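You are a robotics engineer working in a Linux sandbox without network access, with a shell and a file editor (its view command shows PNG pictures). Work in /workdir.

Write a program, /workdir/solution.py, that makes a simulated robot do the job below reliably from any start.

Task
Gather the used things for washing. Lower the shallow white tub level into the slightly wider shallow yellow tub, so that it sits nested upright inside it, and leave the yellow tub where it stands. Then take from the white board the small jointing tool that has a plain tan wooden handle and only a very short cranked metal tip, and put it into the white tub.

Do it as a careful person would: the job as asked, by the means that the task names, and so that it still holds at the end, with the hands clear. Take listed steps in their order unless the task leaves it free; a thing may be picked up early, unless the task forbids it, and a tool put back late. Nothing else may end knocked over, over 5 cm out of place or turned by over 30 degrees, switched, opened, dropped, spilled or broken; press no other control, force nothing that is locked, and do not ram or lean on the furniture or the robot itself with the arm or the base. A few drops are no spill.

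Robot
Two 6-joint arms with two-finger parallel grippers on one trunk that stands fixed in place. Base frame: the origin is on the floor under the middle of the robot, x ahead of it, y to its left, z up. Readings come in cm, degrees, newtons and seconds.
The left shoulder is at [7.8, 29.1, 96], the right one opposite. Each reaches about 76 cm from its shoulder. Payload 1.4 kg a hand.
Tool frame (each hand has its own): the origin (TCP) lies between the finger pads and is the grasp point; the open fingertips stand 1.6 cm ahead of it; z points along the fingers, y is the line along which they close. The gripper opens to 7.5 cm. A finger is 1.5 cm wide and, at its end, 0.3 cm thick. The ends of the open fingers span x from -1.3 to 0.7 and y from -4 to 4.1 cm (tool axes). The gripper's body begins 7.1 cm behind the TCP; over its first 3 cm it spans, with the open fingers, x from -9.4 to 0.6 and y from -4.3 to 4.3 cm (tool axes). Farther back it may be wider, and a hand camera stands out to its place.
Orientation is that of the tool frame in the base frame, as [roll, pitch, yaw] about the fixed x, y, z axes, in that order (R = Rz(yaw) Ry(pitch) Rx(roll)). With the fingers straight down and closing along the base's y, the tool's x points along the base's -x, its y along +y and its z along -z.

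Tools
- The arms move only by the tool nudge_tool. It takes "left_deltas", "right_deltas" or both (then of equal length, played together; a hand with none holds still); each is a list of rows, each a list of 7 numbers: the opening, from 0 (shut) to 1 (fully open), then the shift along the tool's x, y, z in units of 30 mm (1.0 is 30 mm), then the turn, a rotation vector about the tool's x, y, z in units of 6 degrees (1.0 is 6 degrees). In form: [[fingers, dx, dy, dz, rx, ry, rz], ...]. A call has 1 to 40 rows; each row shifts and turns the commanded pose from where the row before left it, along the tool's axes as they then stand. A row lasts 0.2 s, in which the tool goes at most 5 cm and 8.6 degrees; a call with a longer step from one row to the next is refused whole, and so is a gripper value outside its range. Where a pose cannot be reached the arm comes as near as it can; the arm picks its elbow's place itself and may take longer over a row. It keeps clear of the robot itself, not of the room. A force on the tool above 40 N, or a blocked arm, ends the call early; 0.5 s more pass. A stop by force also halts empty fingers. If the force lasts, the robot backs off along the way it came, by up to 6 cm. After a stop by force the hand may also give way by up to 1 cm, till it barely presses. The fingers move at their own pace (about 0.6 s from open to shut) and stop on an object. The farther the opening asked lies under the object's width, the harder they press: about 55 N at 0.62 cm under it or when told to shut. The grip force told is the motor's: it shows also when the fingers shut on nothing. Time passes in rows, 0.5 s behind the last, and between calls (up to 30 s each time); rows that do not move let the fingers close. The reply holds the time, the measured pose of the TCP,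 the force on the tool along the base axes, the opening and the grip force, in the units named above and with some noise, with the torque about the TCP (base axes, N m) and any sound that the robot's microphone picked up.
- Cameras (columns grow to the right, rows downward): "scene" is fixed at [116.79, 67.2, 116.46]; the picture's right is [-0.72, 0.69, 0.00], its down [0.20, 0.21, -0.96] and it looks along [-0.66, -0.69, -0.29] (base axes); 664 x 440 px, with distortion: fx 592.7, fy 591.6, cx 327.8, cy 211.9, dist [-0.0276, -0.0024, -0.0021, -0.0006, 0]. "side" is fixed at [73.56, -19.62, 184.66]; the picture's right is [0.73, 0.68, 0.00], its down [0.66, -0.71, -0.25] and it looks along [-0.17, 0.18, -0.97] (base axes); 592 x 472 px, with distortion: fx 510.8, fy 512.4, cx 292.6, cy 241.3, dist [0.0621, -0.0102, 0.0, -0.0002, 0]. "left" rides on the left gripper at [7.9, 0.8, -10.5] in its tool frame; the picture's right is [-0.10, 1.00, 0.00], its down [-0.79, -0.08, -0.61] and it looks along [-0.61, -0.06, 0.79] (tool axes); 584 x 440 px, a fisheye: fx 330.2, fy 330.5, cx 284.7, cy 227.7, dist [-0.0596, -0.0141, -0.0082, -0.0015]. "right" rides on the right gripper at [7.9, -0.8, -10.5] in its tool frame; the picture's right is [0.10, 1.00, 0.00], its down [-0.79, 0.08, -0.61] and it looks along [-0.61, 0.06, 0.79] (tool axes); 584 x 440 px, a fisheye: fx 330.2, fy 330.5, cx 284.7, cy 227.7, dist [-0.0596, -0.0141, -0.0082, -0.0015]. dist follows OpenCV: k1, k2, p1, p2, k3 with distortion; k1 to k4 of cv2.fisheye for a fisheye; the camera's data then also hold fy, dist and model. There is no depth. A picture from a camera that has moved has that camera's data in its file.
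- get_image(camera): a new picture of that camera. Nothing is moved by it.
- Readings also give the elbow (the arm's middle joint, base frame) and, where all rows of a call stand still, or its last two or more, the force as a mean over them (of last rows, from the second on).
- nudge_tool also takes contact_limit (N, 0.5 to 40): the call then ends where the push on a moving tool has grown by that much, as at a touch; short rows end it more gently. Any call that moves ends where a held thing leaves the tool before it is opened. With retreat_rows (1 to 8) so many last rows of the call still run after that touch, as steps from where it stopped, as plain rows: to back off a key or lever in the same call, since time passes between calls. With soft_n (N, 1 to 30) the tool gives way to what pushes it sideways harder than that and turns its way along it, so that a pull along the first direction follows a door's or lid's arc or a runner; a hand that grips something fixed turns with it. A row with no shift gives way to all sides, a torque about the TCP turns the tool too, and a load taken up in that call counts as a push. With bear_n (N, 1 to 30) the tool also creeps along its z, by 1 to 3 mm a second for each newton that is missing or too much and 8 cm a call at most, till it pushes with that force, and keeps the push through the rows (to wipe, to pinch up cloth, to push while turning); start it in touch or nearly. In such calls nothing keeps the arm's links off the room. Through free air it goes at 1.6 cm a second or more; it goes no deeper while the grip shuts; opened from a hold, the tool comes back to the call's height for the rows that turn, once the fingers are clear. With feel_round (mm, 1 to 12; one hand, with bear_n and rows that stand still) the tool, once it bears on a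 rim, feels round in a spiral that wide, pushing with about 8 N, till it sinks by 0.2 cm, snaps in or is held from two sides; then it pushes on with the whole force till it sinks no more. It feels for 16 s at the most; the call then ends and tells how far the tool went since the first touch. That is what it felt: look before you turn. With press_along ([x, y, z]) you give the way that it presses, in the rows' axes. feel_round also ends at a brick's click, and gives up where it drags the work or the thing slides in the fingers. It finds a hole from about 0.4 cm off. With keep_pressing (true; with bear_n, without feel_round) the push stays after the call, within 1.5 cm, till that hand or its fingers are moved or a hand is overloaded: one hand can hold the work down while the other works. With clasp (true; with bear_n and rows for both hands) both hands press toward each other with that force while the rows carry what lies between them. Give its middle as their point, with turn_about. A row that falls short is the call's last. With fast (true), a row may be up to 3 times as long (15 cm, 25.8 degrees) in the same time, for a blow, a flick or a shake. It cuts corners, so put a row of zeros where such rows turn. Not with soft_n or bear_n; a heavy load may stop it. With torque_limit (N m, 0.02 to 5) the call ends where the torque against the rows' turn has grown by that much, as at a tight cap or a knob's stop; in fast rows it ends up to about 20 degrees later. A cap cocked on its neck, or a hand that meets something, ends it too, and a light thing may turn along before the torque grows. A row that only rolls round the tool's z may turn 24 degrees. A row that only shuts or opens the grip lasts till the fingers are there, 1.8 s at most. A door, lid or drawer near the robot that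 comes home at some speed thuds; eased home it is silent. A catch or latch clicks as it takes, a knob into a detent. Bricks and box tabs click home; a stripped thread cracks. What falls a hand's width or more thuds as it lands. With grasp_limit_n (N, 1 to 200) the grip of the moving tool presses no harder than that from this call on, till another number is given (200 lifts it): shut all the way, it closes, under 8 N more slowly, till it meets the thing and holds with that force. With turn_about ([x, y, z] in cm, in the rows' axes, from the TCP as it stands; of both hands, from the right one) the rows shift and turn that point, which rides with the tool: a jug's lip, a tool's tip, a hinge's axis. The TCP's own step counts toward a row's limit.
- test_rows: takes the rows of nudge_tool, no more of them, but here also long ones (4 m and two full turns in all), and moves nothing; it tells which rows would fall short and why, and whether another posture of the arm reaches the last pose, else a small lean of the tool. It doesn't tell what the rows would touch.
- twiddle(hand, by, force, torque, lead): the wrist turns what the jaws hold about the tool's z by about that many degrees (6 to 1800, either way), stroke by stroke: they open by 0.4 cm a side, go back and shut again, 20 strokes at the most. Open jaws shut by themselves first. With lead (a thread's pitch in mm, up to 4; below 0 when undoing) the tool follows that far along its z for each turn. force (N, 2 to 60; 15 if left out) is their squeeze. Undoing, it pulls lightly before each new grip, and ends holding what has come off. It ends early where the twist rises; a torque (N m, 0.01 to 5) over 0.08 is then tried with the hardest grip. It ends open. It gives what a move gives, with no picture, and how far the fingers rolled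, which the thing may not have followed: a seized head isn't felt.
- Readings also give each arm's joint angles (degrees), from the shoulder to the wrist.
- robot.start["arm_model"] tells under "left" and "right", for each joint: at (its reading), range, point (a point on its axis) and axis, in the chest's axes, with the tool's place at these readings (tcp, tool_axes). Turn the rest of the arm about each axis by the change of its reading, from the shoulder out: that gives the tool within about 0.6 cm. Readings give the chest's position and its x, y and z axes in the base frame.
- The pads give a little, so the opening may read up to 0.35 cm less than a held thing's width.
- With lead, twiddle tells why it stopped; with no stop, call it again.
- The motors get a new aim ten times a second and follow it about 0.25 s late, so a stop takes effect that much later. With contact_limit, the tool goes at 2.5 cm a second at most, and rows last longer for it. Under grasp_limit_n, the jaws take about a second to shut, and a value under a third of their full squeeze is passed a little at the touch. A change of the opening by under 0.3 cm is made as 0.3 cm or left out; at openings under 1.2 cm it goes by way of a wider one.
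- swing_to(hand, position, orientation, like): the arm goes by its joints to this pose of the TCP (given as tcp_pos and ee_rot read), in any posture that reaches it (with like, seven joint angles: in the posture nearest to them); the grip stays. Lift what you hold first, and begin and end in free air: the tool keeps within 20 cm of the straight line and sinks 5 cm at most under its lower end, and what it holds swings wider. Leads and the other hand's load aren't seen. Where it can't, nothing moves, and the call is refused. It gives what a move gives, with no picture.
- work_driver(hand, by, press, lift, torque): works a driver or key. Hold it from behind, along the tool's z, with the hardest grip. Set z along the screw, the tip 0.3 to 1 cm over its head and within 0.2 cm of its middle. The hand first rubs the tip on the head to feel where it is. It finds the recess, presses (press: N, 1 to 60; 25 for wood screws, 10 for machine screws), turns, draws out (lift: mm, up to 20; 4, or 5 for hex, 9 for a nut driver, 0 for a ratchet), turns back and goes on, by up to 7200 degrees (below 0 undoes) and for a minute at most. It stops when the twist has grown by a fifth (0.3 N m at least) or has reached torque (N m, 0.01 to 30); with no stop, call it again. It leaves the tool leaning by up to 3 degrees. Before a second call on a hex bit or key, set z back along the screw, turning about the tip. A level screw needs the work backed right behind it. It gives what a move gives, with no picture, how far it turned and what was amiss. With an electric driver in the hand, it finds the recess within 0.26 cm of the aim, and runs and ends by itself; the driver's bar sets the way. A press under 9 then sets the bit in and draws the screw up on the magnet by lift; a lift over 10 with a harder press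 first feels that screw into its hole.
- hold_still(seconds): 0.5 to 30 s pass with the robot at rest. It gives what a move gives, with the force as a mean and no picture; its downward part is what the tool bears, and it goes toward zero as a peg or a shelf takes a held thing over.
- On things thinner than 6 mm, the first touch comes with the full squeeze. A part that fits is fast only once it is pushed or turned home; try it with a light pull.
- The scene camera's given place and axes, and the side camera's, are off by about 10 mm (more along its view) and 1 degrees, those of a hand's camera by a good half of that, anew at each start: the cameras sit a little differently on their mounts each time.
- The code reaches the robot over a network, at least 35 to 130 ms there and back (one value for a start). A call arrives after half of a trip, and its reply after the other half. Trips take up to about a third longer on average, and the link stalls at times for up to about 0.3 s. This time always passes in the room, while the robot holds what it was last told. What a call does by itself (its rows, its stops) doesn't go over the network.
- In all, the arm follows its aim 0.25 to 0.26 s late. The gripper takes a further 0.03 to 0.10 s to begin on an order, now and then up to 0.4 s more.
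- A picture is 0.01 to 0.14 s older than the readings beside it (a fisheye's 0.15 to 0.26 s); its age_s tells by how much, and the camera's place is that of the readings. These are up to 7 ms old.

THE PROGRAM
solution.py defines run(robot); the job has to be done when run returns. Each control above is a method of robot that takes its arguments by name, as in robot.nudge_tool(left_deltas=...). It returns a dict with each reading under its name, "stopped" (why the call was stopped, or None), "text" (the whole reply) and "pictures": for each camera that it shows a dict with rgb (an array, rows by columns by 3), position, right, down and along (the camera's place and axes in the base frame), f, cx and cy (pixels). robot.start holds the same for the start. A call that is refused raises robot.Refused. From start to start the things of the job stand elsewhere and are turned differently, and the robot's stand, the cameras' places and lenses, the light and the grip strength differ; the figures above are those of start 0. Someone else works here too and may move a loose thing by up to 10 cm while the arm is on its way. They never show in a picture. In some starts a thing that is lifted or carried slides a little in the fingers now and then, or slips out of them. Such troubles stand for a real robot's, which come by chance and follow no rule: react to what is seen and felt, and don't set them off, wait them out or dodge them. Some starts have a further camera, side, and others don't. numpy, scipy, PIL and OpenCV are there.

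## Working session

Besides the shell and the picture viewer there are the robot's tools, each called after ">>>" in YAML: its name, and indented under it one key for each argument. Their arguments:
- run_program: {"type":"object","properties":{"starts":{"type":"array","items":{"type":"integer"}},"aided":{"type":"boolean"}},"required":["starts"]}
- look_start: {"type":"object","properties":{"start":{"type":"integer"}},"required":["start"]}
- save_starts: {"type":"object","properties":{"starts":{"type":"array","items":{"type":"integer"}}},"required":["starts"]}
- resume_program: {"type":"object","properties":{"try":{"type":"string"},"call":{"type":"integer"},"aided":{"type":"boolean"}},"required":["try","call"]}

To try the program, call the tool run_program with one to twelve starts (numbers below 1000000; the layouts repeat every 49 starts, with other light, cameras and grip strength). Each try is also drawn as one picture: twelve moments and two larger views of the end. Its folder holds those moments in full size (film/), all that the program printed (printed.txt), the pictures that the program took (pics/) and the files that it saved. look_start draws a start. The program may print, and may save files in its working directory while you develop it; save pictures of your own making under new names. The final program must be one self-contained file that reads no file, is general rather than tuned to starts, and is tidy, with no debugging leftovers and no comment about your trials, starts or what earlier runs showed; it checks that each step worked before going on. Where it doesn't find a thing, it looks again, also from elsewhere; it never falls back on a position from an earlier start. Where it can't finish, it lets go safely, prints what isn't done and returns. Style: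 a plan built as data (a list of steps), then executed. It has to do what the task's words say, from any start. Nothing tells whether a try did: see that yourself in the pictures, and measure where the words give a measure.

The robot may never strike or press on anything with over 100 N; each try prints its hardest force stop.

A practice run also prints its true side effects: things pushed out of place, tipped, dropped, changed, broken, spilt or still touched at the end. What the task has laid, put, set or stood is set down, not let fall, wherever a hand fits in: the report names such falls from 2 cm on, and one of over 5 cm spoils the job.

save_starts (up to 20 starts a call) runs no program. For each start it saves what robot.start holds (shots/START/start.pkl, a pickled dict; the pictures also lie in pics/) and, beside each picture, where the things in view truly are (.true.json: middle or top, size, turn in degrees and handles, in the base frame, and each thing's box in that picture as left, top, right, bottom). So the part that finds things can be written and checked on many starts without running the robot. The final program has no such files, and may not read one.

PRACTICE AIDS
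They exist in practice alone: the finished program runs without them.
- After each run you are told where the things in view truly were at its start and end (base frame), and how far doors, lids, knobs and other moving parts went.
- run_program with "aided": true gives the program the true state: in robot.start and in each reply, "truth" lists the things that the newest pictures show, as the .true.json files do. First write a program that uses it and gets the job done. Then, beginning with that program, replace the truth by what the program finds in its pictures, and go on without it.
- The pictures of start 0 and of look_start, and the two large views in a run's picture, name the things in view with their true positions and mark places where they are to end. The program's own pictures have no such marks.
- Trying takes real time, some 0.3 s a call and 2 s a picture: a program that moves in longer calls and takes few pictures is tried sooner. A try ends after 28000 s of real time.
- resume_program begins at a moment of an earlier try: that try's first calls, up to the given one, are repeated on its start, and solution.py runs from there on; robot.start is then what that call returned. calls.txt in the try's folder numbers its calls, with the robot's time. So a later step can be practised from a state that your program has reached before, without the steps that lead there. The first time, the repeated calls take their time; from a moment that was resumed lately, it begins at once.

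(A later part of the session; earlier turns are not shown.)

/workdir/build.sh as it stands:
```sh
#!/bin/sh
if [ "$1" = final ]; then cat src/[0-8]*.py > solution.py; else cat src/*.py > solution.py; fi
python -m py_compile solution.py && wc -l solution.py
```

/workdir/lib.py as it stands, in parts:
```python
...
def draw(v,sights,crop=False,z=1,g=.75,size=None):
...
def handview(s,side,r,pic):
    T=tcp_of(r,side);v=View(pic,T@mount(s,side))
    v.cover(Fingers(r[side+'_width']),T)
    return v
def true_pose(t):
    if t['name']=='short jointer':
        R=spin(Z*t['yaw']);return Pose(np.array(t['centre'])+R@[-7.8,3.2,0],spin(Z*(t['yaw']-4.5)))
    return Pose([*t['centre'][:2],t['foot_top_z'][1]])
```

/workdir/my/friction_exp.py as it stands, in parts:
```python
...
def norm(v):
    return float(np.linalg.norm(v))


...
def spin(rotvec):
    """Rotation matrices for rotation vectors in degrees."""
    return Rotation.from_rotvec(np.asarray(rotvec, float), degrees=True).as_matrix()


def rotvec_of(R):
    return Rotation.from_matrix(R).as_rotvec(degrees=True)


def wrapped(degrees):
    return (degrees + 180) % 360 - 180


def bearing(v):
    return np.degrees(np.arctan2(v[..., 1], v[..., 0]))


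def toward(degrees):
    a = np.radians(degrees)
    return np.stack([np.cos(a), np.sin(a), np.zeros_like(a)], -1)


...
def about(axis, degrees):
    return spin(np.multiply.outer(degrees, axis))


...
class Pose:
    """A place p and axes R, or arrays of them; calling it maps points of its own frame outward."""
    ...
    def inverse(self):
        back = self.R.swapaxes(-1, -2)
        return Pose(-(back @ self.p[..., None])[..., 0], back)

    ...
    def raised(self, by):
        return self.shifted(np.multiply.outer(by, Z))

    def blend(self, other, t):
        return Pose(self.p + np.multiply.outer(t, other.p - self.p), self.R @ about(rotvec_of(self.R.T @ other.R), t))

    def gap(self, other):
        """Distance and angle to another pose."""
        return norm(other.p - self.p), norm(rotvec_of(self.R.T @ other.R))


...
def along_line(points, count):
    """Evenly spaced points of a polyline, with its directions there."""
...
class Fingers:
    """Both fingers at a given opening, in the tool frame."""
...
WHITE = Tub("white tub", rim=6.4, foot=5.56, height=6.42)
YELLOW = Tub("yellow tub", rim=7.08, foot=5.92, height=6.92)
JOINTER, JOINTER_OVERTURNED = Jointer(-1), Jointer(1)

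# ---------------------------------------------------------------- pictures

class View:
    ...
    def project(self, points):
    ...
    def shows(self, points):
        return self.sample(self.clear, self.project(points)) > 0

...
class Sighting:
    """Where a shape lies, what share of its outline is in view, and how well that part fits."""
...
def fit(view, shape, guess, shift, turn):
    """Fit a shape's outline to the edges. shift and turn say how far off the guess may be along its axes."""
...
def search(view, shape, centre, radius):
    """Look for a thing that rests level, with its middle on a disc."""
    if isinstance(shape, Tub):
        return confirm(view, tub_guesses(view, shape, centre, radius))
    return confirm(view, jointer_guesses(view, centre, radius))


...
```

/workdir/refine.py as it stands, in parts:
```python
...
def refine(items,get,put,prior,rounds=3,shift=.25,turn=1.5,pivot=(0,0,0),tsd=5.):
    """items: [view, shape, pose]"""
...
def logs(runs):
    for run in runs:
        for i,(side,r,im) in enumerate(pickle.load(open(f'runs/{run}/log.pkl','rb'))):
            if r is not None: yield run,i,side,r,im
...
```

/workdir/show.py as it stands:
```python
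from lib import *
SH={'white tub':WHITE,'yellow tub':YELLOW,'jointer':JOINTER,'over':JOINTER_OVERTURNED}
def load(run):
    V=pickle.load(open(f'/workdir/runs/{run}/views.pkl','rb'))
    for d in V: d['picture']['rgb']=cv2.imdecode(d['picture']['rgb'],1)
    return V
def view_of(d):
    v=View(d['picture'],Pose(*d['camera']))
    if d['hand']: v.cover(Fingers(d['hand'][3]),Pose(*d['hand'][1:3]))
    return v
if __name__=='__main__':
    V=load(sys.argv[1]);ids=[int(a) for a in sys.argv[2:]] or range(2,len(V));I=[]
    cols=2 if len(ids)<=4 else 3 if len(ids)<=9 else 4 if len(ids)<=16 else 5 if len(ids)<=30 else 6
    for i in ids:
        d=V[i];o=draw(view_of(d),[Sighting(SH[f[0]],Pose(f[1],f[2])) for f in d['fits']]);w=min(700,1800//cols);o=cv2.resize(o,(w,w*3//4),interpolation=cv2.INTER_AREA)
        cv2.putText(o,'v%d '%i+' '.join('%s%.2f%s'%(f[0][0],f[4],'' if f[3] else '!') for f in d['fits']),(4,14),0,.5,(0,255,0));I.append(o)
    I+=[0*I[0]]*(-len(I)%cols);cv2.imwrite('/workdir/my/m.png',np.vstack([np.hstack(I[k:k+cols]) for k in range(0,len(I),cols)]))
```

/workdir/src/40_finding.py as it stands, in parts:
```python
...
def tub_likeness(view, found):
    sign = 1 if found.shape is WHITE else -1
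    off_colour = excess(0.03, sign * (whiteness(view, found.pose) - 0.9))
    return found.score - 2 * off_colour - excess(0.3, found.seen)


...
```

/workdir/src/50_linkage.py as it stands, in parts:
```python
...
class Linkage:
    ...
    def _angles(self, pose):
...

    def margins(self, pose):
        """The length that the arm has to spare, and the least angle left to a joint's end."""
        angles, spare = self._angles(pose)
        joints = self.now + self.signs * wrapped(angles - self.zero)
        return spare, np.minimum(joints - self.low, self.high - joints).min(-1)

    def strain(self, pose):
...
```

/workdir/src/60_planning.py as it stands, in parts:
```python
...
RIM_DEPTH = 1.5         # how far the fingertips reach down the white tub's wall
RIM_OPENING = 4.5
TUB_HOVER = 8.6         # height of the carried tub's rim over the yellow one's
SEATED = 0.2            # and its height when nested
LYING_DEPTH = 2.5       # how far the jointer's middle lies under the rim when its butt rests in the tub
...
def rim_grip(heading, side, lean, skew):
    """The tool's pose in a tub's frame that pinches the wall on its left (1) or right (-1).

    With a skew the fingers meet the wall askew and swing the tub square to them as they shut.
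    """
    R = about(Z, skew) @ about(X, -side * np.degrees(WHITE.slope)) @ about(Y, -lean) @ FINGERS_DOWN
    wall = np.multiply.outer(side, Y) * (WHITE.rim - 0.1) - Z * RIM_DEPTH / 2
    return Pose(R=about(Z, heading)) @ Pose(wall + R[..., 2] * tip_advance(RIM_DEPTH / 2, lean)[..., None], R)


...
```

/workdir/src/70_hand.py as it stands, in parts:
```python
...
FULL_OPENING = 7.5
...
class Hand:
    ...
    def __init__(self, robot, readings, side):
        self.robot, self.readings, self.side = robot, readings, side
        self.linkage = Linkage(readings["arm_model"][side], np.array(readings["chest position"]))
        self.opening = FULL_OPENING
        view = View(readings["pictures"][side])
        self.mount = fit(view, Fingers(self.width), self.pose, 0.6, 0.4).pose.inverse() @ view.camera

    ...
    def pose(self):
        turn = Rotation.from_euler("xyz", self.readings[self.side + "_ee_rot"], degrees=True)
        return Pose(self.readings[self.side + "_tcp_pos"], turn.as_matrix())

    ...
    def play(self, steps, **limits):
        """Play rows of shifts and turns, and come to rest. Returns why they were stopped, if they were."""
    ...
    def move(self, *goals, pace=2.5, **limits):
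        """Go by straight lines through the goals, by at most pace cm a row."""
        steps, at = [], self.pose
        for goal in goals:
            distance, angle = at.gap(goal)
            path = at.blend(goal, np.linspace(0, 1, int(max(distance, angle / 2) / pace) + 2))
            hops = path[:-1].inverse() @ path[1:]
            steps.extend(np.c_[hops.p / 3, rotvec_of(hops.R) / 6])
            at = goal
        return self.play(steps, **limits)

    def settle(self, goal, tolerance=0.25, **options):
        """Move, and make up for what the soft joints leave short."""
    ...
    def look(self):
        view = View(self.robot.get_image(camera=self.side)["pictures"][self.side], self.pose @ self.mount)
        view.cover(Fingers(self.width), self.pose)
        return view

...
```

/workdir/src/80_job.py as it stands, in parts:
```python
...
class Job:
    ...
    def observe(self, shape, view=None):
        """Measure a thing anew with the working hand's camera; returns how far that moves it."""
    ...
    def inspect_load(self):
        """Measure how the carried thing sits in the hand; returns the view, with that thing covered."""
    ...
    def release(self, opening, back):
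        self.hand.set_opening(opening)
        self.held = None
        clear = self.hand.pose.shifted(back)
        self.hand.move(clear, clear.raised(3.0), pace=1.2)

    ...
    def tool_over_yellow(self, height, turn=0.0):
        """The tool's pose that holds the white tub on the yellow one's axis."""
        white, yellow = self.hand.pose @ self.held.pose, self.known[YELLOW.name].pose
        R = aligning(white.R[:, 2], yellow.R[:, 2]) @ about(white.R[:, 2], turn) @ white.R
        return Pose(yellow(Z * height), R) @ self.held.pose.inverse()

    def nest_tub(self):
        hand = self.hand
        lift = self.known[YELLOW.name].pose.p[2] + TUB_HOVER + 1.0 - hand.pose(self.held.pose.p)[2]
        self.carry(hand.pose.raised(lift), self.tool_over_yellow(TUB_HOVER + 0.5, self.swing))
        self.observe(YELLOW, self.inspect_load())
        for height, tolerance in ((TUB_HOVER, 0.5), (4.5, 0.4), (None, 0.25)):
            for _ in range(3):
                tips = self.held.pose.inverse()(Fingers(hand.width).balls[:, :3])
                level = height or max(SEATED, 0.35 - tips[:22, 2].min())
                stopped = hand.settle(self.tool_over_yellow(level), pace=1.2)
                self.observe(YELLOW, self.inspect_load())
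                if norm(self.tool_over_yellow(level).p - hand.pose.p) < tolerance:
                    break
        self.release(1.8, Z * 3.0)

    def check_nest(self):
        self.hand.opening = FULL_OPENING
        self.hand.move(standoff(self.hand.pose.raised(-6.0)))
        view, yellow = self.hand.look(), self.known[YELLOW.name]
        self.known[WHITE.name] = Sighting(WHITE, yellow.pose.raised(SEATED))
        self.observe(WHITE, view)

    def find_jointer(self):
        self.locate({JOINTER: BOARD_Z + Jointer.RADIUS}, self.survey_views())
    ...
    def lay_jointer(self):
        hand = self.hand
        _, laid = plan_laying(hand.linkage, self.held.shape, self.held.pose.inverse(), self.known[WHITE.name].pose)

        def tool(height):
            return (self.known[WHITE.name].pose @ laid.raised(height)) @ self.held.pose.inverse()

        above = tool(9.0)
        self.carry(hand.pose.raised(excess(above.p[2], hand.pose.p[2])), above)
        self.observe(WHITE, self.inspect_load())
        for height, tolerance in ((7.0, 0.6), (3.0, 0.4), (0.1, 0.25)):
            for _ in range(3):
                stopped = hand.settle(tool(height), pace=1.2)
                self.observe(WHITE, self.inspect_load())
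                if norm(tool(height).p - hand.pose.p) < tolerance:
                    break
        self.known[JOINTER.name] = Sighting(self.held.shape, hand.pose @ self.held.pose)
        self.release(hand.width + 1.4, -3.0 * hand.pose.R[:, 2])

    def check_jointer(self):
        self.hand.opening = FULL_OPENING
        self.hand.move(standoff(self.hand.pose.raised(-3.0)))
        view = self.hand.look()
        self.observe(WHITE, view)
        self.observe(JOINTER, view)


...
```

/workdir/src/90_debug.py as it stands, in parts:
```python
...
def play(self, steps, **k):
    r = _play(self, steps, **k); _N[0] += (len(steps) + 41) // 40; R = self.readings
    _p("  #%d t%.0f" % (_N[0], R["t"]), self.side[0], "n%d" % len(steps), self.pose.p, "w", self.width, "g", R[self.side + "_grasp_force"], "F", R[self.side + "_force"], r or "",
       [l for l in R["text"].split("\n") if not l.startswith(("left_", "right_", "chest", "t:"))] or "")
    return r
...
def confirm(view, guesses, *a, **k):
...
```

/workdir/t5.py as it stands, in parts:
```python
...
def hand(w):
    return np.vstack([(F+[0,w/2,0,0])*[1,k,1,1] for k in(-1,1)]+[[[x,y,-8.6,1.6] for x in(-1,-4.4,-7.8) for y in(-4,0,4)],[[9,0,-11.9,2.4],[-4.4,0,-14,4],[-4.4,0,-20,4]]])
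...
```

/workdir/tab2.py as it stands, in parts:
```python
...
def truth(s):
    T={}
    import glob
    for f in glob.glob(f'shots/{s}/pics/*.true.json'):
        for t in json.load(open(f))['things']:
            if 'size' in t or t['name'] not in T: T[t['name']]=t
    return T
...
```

View /workdir/start0/pics/000_side.png

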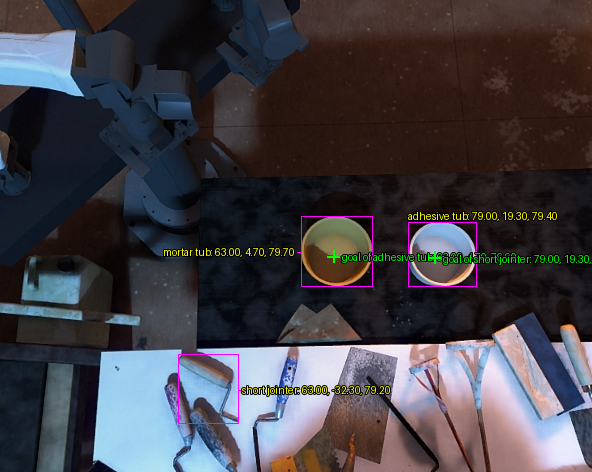

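View /workdir/runs/006_start4/film.png

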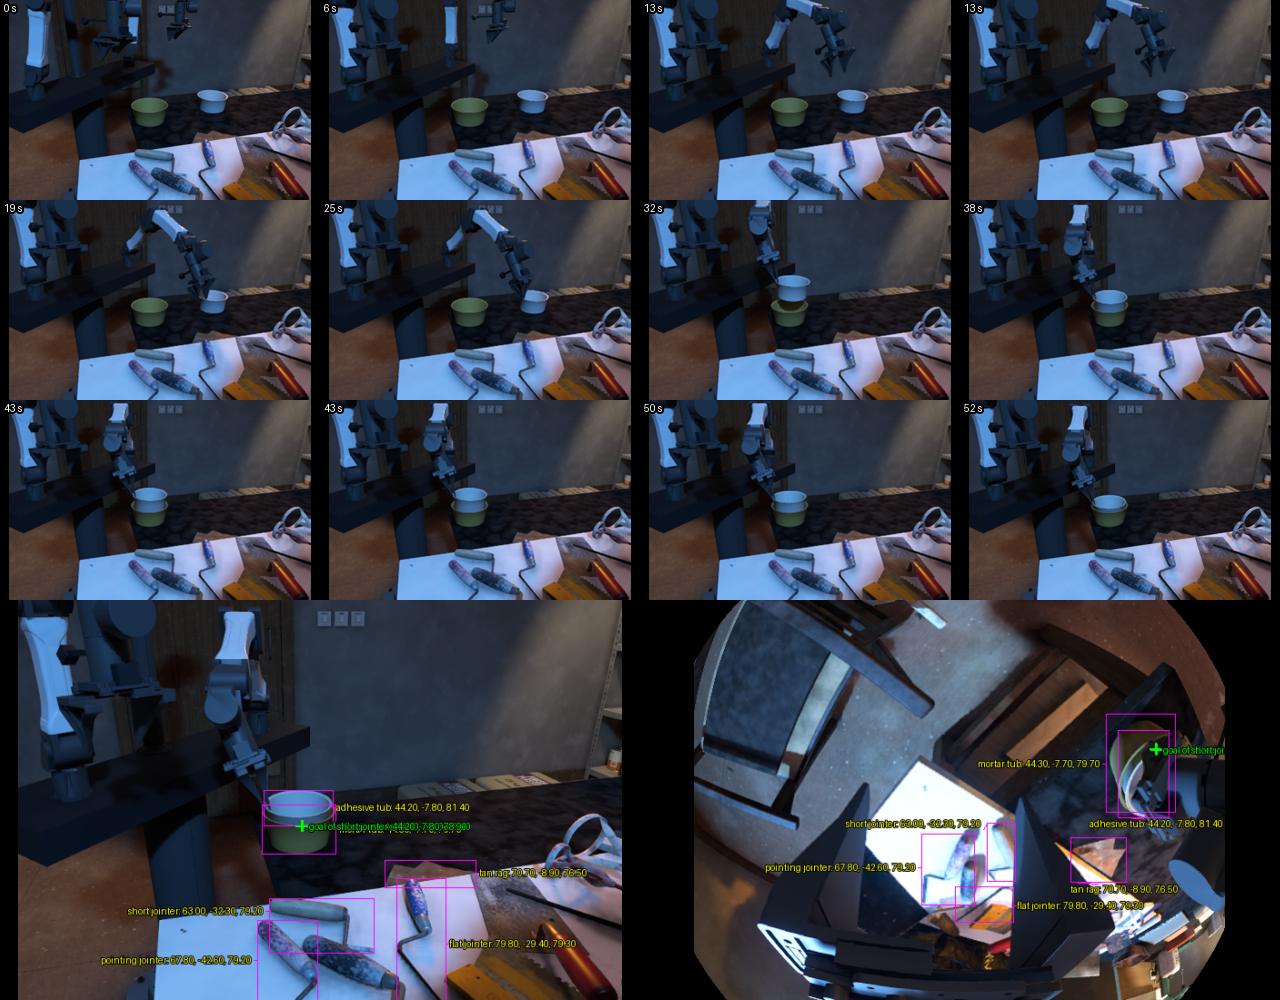

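```bash
cd /workdir; cat shots/4/pics/*side*.true.json | head -80; cat tab2.py; ls runs/006_start4 runs/006_start4/*/ | head -60; cat runs/006_start4/calls.txt | head -20
```

```text
{"time_s": 0.0, "things": [{"name": "adhesive tub", "centre": [62.2, 16.4, 79.4], "size": [13.4, 13.1, 6.4], "yaw": 58.0, "tilt": 0, "foot_top_z": [76.2, 82.6], "box": [241, 335, 314, 411]}, {"name": "mortar tub", "centre": [44.3, -7.6, 79.7], "size": [14.6, 14.2, 7.0], "yaw": 36.0, "tilt": 0, "foot_top_z": [76.2, 83.1], "box": [276, 190, 349, 262]}, {"name": "short jointer", "centre": [63.0, -32.3, 79.2], "size": [15.6, 8.1, 2.6], "yaw": 22.0, "tilt": 2, "foot_top_z": [77.6, 80.7], "box": [148, 150, 222, 186]}]}import json,pickle,numpy as np
def truth(s):
    T={}
    import glob
    for f in glob.glob(f'shots/{s}/pics/*.true.json'):
        for t in json.load(open(f))['things']:
            if 'size' in t or t['name'] not in T: T[t['name']]=t
    return T
if __name__=='__main__':
  L=np.array([6,30]);R=np.array([6,-30])
  for s in range(49):
    T=truth(s)
    w=np.array(T['adhesive tub']['centre'][:2]);y=np.array(T['mortar tub']['centre'][:2]);j=np.array(T['short jointer']['centre'][:2]);a=np.radians(T['short jointer']['yaw'])
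    u=np.array([np.cos(a),np.sin(a)]);v=np.array([-u[1],u[0]])
    h=j-2.2*u+2.75*v
    n=np.linalg.norm
    b=h-R
    print(s,f"white L {n(w-L):.0f} R {n(w-R):.0f} | yellow L {n(y-L):.0f} R {n(y-R):.0f} | gap {n(w-y):.0f} | handle R {n(h-R):.0f} rel yaw {np.degrees(a-np.arctan2(b[1],b[0])):.0f}")
runs/006_start4:
calls.txt
debug.txt
film
film.png
pics
printed.txt
solution.py
views.pkl

runs/006_start4/film/:
00_0s.png
01_6s.png
02_13s.png
03_13s.png
04_19s.png
05_25s.png
06_32s.png
07_38s.png
08_43s.png
09_43s.png
10_50s.png
11_52s.png

runs/006_start4/pics/:
000_left.json
000_left.png
000_right.json
000_right.png
000_scene.json
000_scene.png
000_side.json
000_side.png
004_side.json
004_side.png
007_left.json
007_left.png
009_left.json
009_left.png
013_left.json
013_left.png
017_left.json
017_left.png
021_left.json
021_left.png
024_left.json
024_left.png
027_left.json
027_left.png
032_left.json
032_left.png
037_left.json
037_left.png
040_left.json
040_left.png
045_left.json
045_left.png
1 3.5 s nudge_tool
2 5.7 s nudge_tool
3 5.8 s get_image
4 13.1 s nudge_tool
5 13.2 s get_image
6 15.8 s nudge_tool
7 15.9 s get_image
8 17.8 s nudge_tool
9 18.9 s nudge_tool
10 19.0 s get_image
11 20.5 s nudge_tool
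12 21.7 s nudge_tool
13 22.9 s nudge_tool
14 23.0 s get_image
15 25.1 s nudge_tool
16 26.5 s nudge_tool
17 26.6 s get_image
18 31.9 s nudge_tool
19 32.0 s get_image
20 33.9 s nudge_tool
```

```bash
cd /workdir; python - <<'E'
import re
def sub(f,a,b):
    s=open(f).read(); assert a in s,(f,a); open(f,'w').write(s.replace(a,b))
sub('src/50_linkage.py','''    def margins(self, pose):
        """The length that the arm has to spare, and the least angle left to a joint's end."""
        angles, spare = self._angles(pose)
        joints = self.now + self.signs * wrapped(angles - self.zero)
        return spare, np.minimum(joints - self.low, self.high - joints).min(-1)
''','''    def joints(self, pose):
        return self.now + self.signs * wrapped(self._angles(pose)[0] - self.zero)

    def turned(self, pose, angles):
        """The tool's pose after the joints have turned by small angles."""
        probe = 0.01 * np.eye(6)
        rates = (self.joints(Pose(pose.p + probe[:, :3], spin(probe[:, 3:]) @ pose.R)) - self.joints(pose)) / 0.01
        change = np.linalg.lstsq(rates.T, angles, rcond=1e-3)[0]
        return Pose(pose.p + change[:3], spin(change[3:]) @ pose.R)

    def stiction(self, pose):
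        """By how many degrees each joint's command must lead it before it follows."""
        return np.array([0.2, 0.015 * norm((pose.p - self.base)[:2]), 0.4, 0.4, 0.3, 0.3])

    def margins(self, pose):
        """The length that the arm has to spare, and the least angle left to a joint's end."""
        joints = self.joints(pose)
        return self._angles(pose)[1], np.minimum(joints - self.low, self.high - joints).min(-1)
''')
sub('src/70_hand.py','''        steps, at = [], self.pose
        for goal in goals:
            distance, angle = at.gap(goal)
            path = at.blend(goal, np.linspace(0, 1, int(max(distance, angle / 2) / pace) + 2))
            hops = path[:-1].inverse() @ path[1:]
            steps.extend(np.c_[hops.p / 3, rotvec_of(hops.R) / 6])
            at = goal
        return self.play(steps, **limits)
''','''        arm, (*_, before, goal) = self.linkage, (self.pose, *goals)
        last_turns = arm.joints(goal) - arm.joints(goal.blend(before, min(1.0, 3.0 / (0.01 + goal.gap(before)[0]))))
        lead = arm.stiction(goal) * np.clip(last_turns / 0.15, -1, 1)
        steps, at = [], arm.turned(self.pose, self.lead)
        for aim in (*goals[:-1], arm.turned(goal, lead)):
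            distance, angle = at.gap(aim)
            path = at.blend(aim, np.linspace(0, 1, int(max(distance, angle / 2) / pace) + 2))
            hops = path[:-1].inverse() @ path[1:]
            steps.extend(np.c_[hops.p / 3, rotvec_of(hops.R) / 6])
            at = aim
        stopped = self.play(steps, **limits)
        lead = 0.0 if stopped else lead + arm.joints(goal) - arm.joints(self.pose)
        self.lead = np.clip(lead, -arm.stiction(goal), arm.stiction(goal))
        return stopped
''')
sub('src/70_hand.py','''        self.opening = FULL_OPENING
        view =''','''        self.opening = FULL_OPENING
        self.lead = np.zeros(6)         # by how much each joint's command is ahead of it
        view =''')
sub('src/90_debug.py','''not l.startswith(("left_", "right_", "chest", "t:"))''','''not l.startswith(("left_", "right_", "chest", "t:")) and "joints allow" not in l''')
sub('src/60_planning.py','about(X, -side * np.degrees(WHITE.slope))','about(X, -side * RIM_SLANT)')
sub('src/60_planning.py','RIM_OPENING = 4.5\n','RIM_OPENING = 4.5\nRIM_SLANT = 14.0        # at this slant the outer fingertip lies against the wall under the bead\n')
s=open('src/80_job.py').read()
a=s.index('        for height, tolerance in ((TUB_HOVER');b=s.index('    def check_nest')
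s=s[:a]+'''        for height, tolerance in ((TUB_HOVER, 0.5), (4.5, 0.3)):
            for _ in range(3):
                stopped = hand.settle(self.tool_over_yellow(height), pace=1.2)
                self.observe(YELLOW, self.inspect_load())
                if norm(self.tool_over_yellow(height).p - hand.pose.p) < tolerance:
                    break
        tips = self.held.pose.inverse()(Fingers(hand.width).balls[:22, :3])
        hand.settle(self.tool_over_yellow(-0.5 - tips[:, 2].min()), pace=0.6)
        hand.look()
        self.release(1.4, Z * 3.0)

'''+s[b:]
s=s.replace('''        self.observe(WHITE, view)

    def find_jointer''','''        confirm(view, [self.known[WHITE.name]]); confirm(view, [yellow])

    def find_jointer''')
s=s.replace('''        self.observe(WHITE, self.inspect_load())''','''        self.observe(YELLOW, self.inspect_load()); self.known[WHITE.name] = Sighting(WHITE, self.known[YELLOW.name].pose.raised(-0.2))''')
s=s.replace('''        self.observe(WHITE, view)
        self.observe(JOINTER, view)''','''        self.observe(JOINTER, view)''')
open('src/80_job.py','w').write(s)
sub('src/40_finding.py','''    return found.score - 2 * off_colour''','''    return found.score - 0.3 * off_colour''')
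E
./build.sh
```

```text
1080 solution.py
```

>>> run_program:
  starts: [4]

```text
start 4: the program ran to its end; ended at 23 s after 12 calls; force stops 0; side effects: adhesive tub is still touched; picture: runs/009_start4/film.png
truly, at the start (base frame, cm): adhesive tub middle [62.2, 16.4, 79.4], turned 58.0 degrees; mortar tub middle [44.3, -7.6, 79.7], turned 36.0 degrees; short jointer middle [63.0, -32.3, 79.2], turned 22.0 degrees
truly, at the end (base frame, cm): adhesive tub middle [61.9, 16.8, 80.4], turned 53.0 degrees; mortar tub middle [44.3, -7.6, 79.7], turned 36.0 degrees; short jointer middle [63.0, -32.3, 79.2], turned 22.0 degrees; safety drawer middle [67.4, 5.9, 63.4], slid to 0.0 (shut 0.0, open 33.0); tan rag middle [70.7, -8.9, 76.5], its own corners [[78.9, -4.2, 76.9], [64.7, -7.3, 76.3], [66.3, -17.0, 76.7], [69.2, -3.0, 76.3]], 62% lying open; pointing jointer middle [67.8, -42.6, 79.2], turned -14.0 degrees
truly, parts that move: safety drawer slides from 0 (shut) to 330 (open) mm: 0 at the start, 0 to 0 on the way, 0 at the end
Not done: pick up the white tub: the white tub isn't seen in the hand
cpu 6 views 7
```

```bash
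cd /workdir; cat runs/009_start4/debug.txt; python show.py 009_start4 3 4 5 6
```

```text
== clear the view
  #1 t4 r n10 [ 30.14 -36.55 102.1 ] w 7.5 g 0.0 F [-0.8, 0.0, -0.7]  
      err [-0.02 -0.07  0.1 ] 0.4 margins 12.1 8
  #2 t6 l n6 [ 30.09  36.57 101.83] w 7.5 g 0.1 F [1.6, 0.6, 1.3]  
      err [-0.07  0.11 -0.17] 0.5 margins 12.1 8
== find the tubs
  v2 white tub OK of 5 like 0.78 score 0.78 seen 1.00 [62.43 16.92 83.22] [-1. -0. -0.] col 1.22
  v2 yellow tub OK of 5 like 0.87 score 0.87 seen 1.00 [44.25 -7.63 81.95] [-1.  1.  0.] col 0.69
== pick up the white tub
  plan 2.6 [-0.5 58.   5.3  5.  30.9]
  plan 0.1 [  0.1  29.6   0.2   1.2 -43.1]
  #4 t14 l n12 [58.01 25.08 93.21] w 7.5 g 0.1 F [-5.9, 0.8, -1.5]  
      err [-0.26  0.24  0.28] 0.4 margins 5.4 45
  v3 white tub OK of 1 like 0.75 score 0.75 seen 1.00 [62.5  16.23 83.02] [ 1. -1.  0.] col 1.17
  #6 t16 l n7 [61.86 23.37 86.27] w 4.51 g 0.1 F [-5.9, 0.0, 0.2]  
      err [ 0.   -0.12 -0.1 ] 0.3 margins 4.7 53
  v4 white tub OK of 1 like 0.69 score 0.69 seen 0.97 [62.36 16.22 82.89] [ 0. -2.  0.] col 1.27
  #8 t19 l n4 [61.74 22.58 82.93] w 4.51 g 0.0 F [0.0, 0.7, 1.5]  
      err [ 0.01 -0.13 -0.04] 0.3 margins 6.0 62
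  v5 white tub OK of 1 like 0.62 score 0.62 seen 0.93 [62.26 16.2  82.95] [-0. -3. -0.] col 1.25
  #10 t21 l n2 [61.89 22.39 82.98] w 0.45 g 51.0 F [2.7, 0.7, 2.3]  
  #11 t23 l n3 [61.83 22.45 86.38] w 0.31 g 50.9 F [-1.5, 0.9, -2.7]  
      err [-0.06  0.06 -0.1 ] 0.7 margins 5.1 56
  v6 white tub NO of 1 like 0.43 score 0.43 seen 0.90 [61.85 16.26 84.3 ] [ 7. -3.  0.] col 1.22
SETBACK the white tub isn't seen in the hand
```

View /workdir/my/m.png

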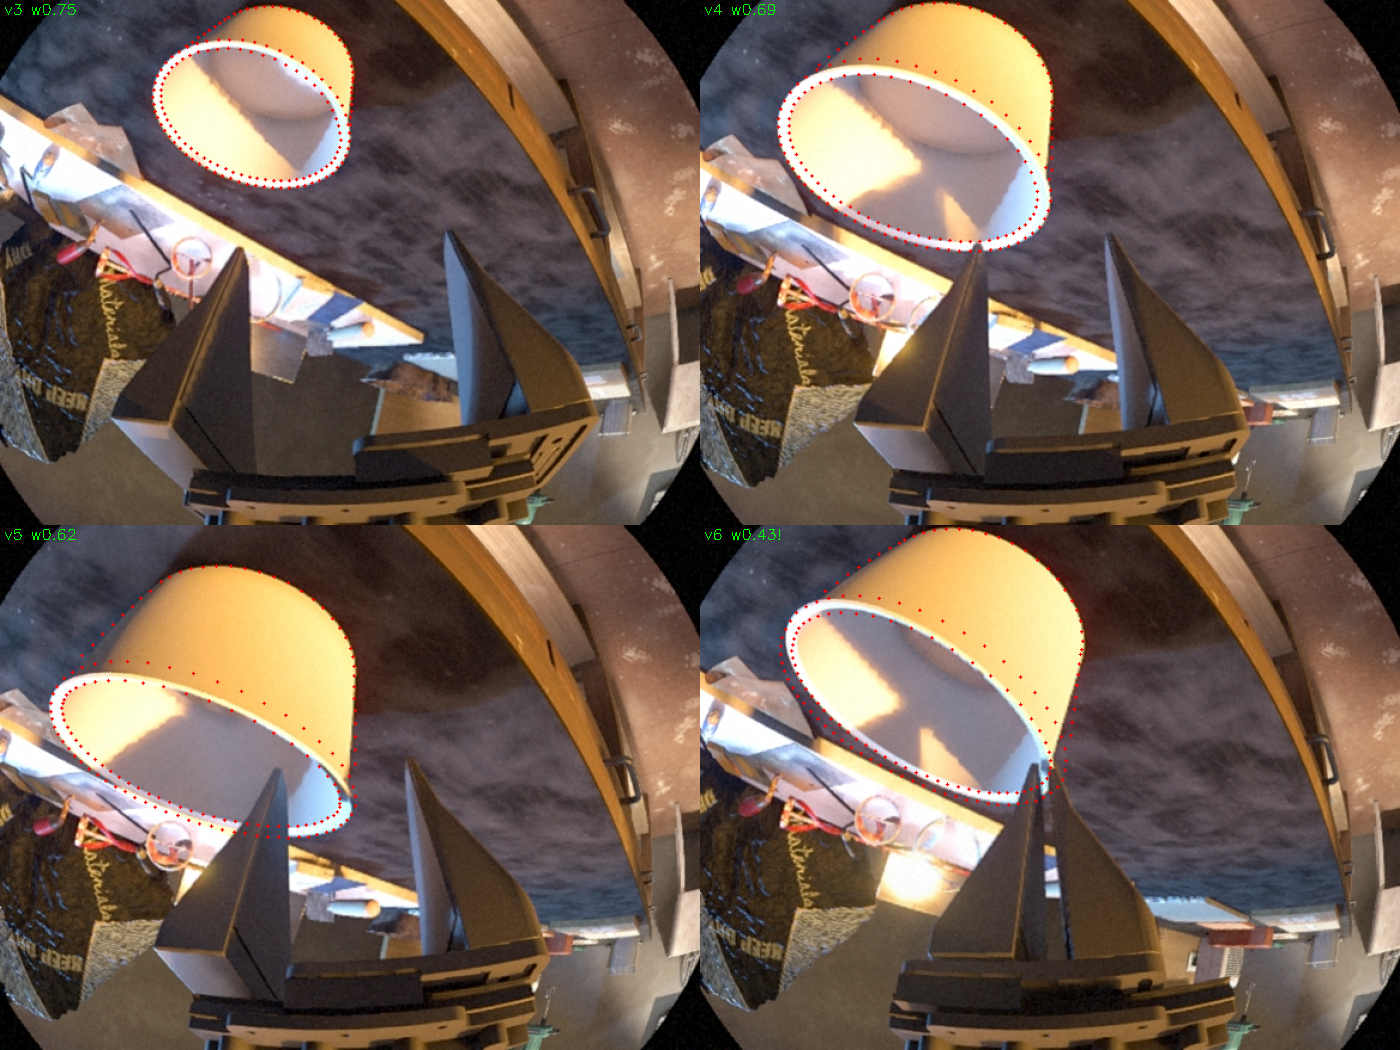

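```bash
cd /workdir; cat > z1.py <<'E'
from show import *
A=load('006_start4');B=load('009_start4');I=[]
for V,i in((A,6),(A,7),(A,8),(B,5),(B,6),(B,4)):
    d=V[i];v=view_of(d);T=Pose(*d['hand'][1:3]);c=v.project(T(Z*1.)).astype(int)
    o=v.rgb[c[1]-70:c[1]+70,c[0]-75:c[0]+75,::-1];o=(255*(o/255.)**.7).astype(np.uint8)
    I.append(cv2.resize(o,None,fx=4,fy=4,interpolation=cv2.INTER_CUBIC))
cv2.imwrite('my/m.png',np.vstack([np.hstack(I[:3]),np.hstack(I[3:])]))
E
python z1.py; cat refine.py | head -60
```

```text
from lib import *
from scipy.sparse import lil_matrix
def refine(items,get,put,prior,rounds=3,shift=.25,turn=1.5,pivot=(0,0,0),tsd=5.):
    """items: [view, shape, pose]"""
    x00=get().copy()
    for rep in range(rounds):
        data=[];sc=[]
        for it in items:
            v,sh,pose=it;f=fit(v,sh,pose,shift,turn,pivot);it[2]=pose=f.pose;sc.append(f.score)
            eye=pose.inverse()(v.camera.p);P,D=sh.outline(eye);px,n=v.trace(pose(P),D@pose.R.T);e,ok=v.nearest_edges(px,n)
            data.append((v,sh,pose,eye,e,n,ok,len(P)))
        x0=get();m=len(x0)
        # Gauss-Newton with the poses eliminated
        def res(d,dx):
            v,sh,pose,eye,e,n,ok,N=d;P=sh.outline(eye)[0]
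            if len(P)!=N: return np.zeros(ok.sum())
            return ((v.project((pose@Pose(dx[:3],spin(dx[3:])))(P))-e)*n).sum(1)[ok]
        r0=[res(d,np.zeros(6)) for d in data]
        Js=[[] for d in data]
        for k in range(m):
            x=x0.copy();x[k]+=.003;put(x)
            for i,d in enumerate(data):
                r=res(d,np.zeros(6));Js[i].append((r-r0[i])/.003 if r.any() else 0*r)
        put(x0)
        H=np.diag(1/np.array(prior)**2);g=H@(x0-x00)
        for i,d in enumerate(data):
            w=1/np.sqrt(1+(r0[i]/.8)**2)/.8
            A=np.array(Js[i]).T*w[:,None];B=np.array([(res(d,np.eye(6)[k]*.003)-r0[i])/.003 for k in range(6)]).T*w[:,None];r=r0[i]*w
            M=np.linalg.inv(B.T@B+np.diag([1/9]*3+[1/tsd**2]*3));AB=A.T@B
            H+=A.T@A-AB@M@AB.T;g+=A.T@r-AB@M@B.T@r
        put(x0-np.linalg.solve(H,g))
        print('score %.3f med %.2f'%(np.mean(sc),np.median(abs(np.concatenate(r0)))),get().round(2).tolist() if rep==rounds-1 else '')
    return items
def logs(runs):
    for run in runs:
        for i,(side,r,im) in enumerate(pickle.load(open(f'runs/{run}/log.pkl','rb'))):
            if r is not None: yield run,i,side,r,im
RUNS=['005_start4','005_start9','005_start12']
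```

View /workdir/my/m.png

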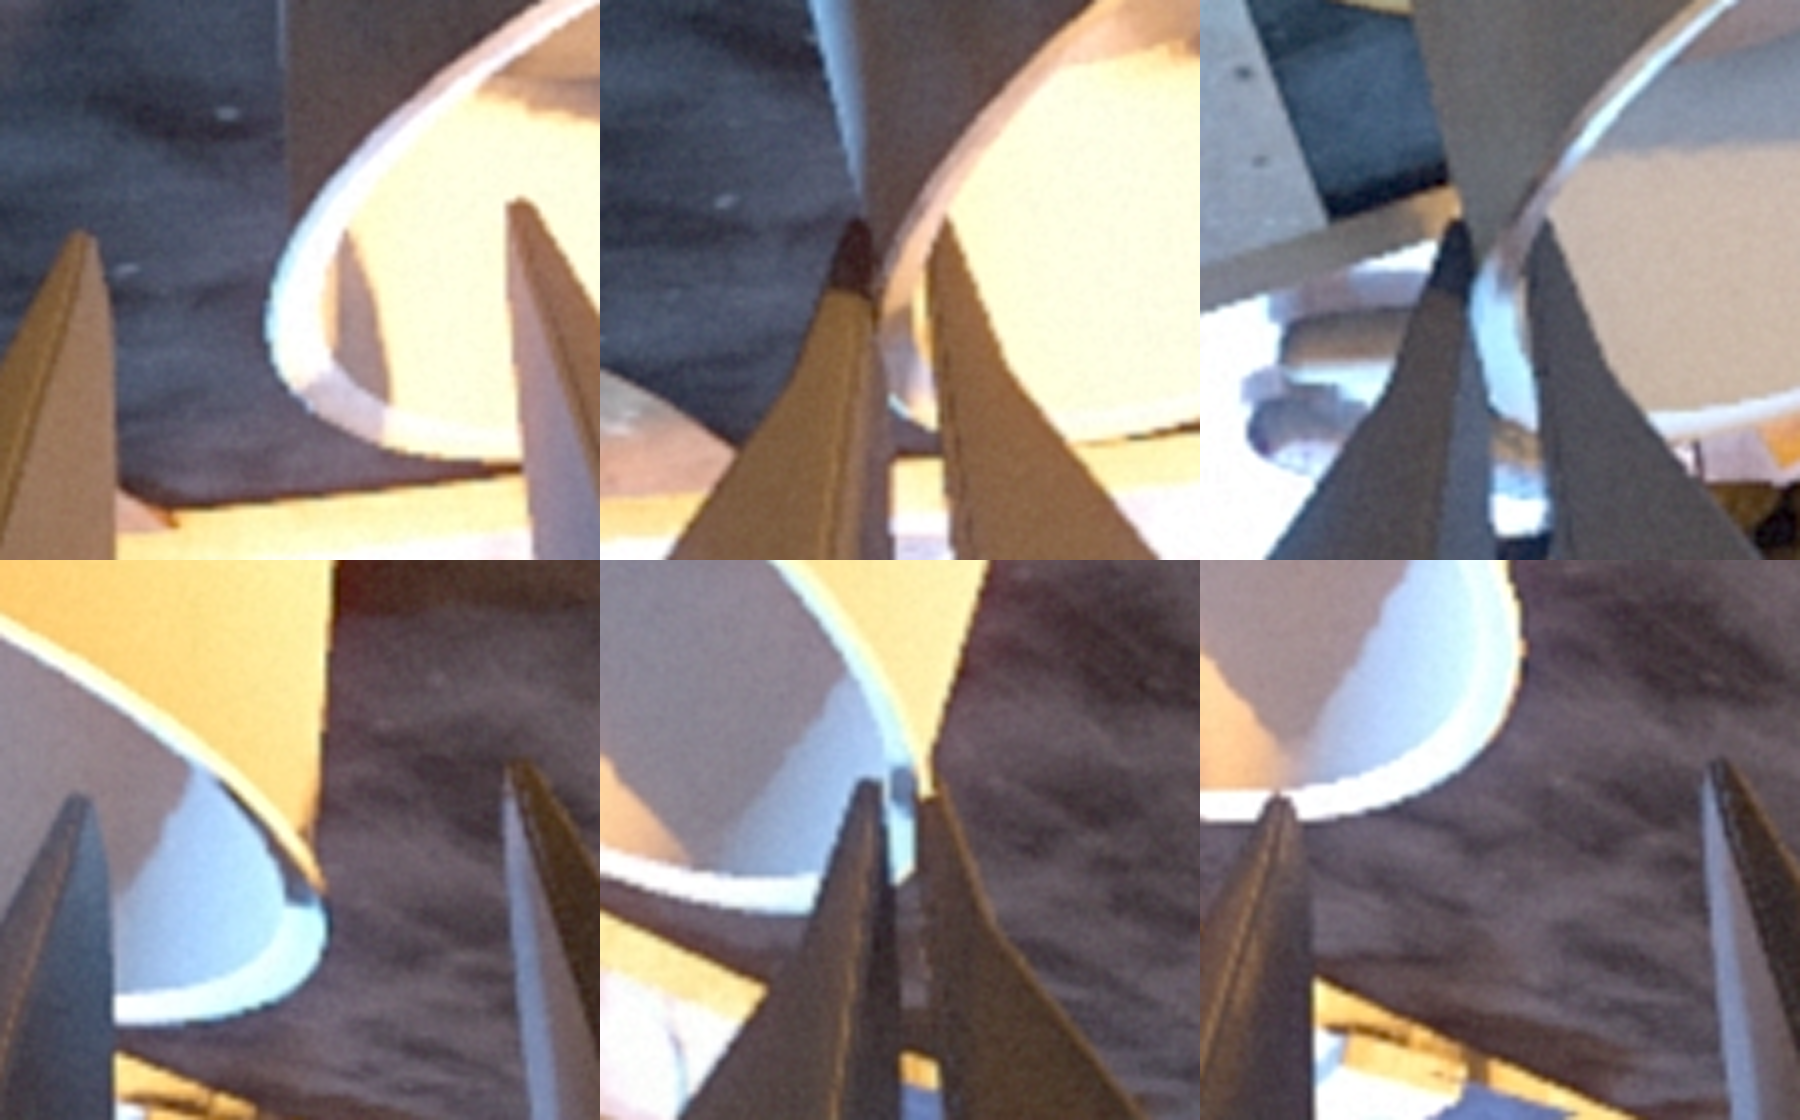

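View /workdir/runs/009_start4/film.png

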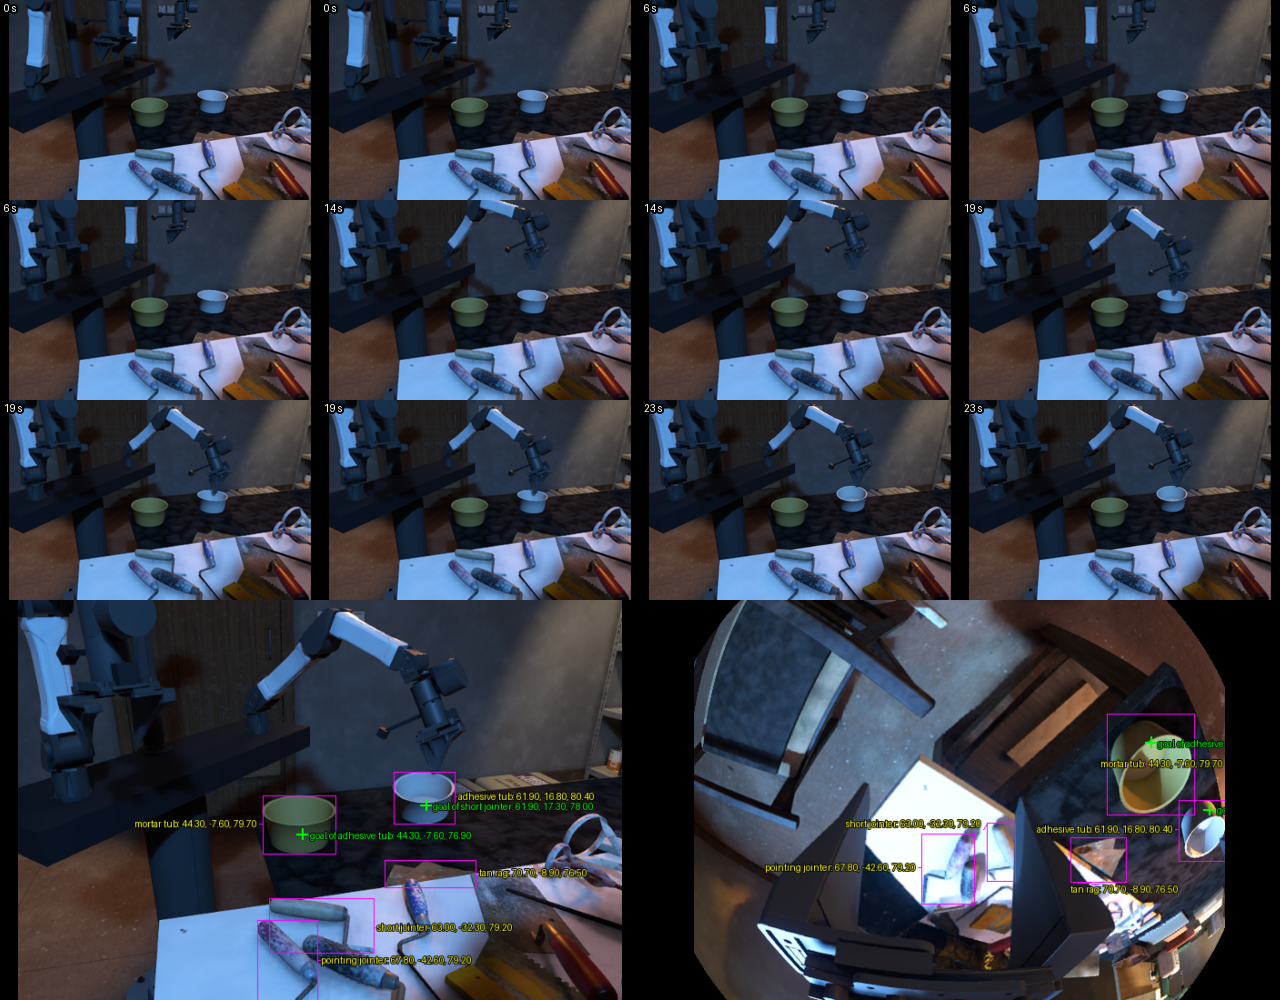

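```bash
cd /workdir; cat > r2.py <<'E'
from show import *
import refine as RF
class Tub2(Tub):
    def __init__(self,name,x): self.name=name;self.put(x)
    def put(self,x):
        self.x=np.array(x,float);self.inner,self.outer,self.thick,self.wall,self.foot,self.height=x
        self.rim=(self.inner+self.outer)/2;self.slope=(self.wall-self.foot)/self.height
    def outline(self,eye):
        near=(self.RING@eye>self.outer)[:,None]
        parts=[(self.RING*self.inner,self.ROUND),(self.RING*self.outer-Z*self.thick*near,self.ROUND)]
        level = self.wall + self.slope * eye[2]
        facing = self.RING @ eye > level
        parts.append(((self.RING * self.foot - Z * self.height)[facing], self.ROUND[facing]))
        if abs(level) < 0.95 * norm(eye[:2]):
            for side in (-1, 1):
                out = toward(bearing(eye) + side * np.degrees(np.arccos(level / norm(eye[:2]))))
                parts.append(along_line([out * (self.wall-1.5*self.slope) - Z * 1.5, out * self.foot - Z * self.height], 8))
        return [np.vstack(part) for part in zip(*parts)]
RF.fit=lambda v,sh,pose,shift,turn,pivot: fit(v,sh,pose,shift,(turn,turn,0))
for name,x0,old in(('white tub',[6.15,6.67,.05,6.35,5.56,6.42],WHITE),('yellow tub',[6.8,7.3,.05,7.0,5.92,6.92],YELLOW)):
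    T=Tub2(name,x0);items=[]
    for run in('006_start4','009_start4'):
        for i,d in enumerate(load(run)):
            if d['hand'] and not(run[2]=='6' and i>9):
                for f in d['fits']:
                    if f[0]==name and f[3] and old is WHITE: items.append([view_of(d),T,Pose(f[1],f[2])])
    for run,i,side,r,im in RF.logs(RF.RUNS):
        s=int(run.split('start')[1]);t=truth(s)['adhesive tub' if old is WHITE else 'mortar tub']
        pic=im['pictures'][side] if 'pictures' in im else im
        v=handview(s,side,r,pic);tp=true_pose(t)
        if not v.shows(tp.p[None])[0] or norm(v.camera.p-tp.p)>32: continue
        f=search(v,old,tp.p,4.)
        if f and f.seen>.7: items.append([v,T,f.pose])
    print(name,len(items),np.mean([fit(v,old,p,.3,(1.5,1.5,0)).score for v,_,p in items]))
    RF.refine(items,lambda:T.x,T.put,[.3,.002,.3,.3,.3,.3],rounds=5)
    I=[cv2.resize(draw(v,[Sighting(T,p)],True,size=440),(440,400)) for v,_,p in items[:8]];I+=[0*I[0]]*(8-len(I))
    cv2.imwrite('my/%s.png'%name[0],np.vstack([np.hstack(I[:4]),np.hstack(I[4:])]))
cv2.imwrite('my/m.png',np.vstack([cv2.imread('my/w.png'),cv2.imread('my/y.png')]))
E
OMP_NUM_THREADS=1 python r2.py
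```

```text
white tub 21 0.6460089664203612
score 0.620 med 0.50 
score 0.667 med 0.25 
score 0.699 med 0.25 
score 0.709 med 0.25 
score 0.713 med 0.25 [6.04, 6.67, -0.25, 6.34, 5.62, 6.03]
yellow tub 20 0.7351986317133407
score 0.686 med 0.50 
score 0.758 med 0.50 
score 0.787 med 0.25 
score 0.795 med 0.25 
score 0.797 med 0.50 [6.64, 7.3, -0.34, 6.96, 5.82, 6.5]
```

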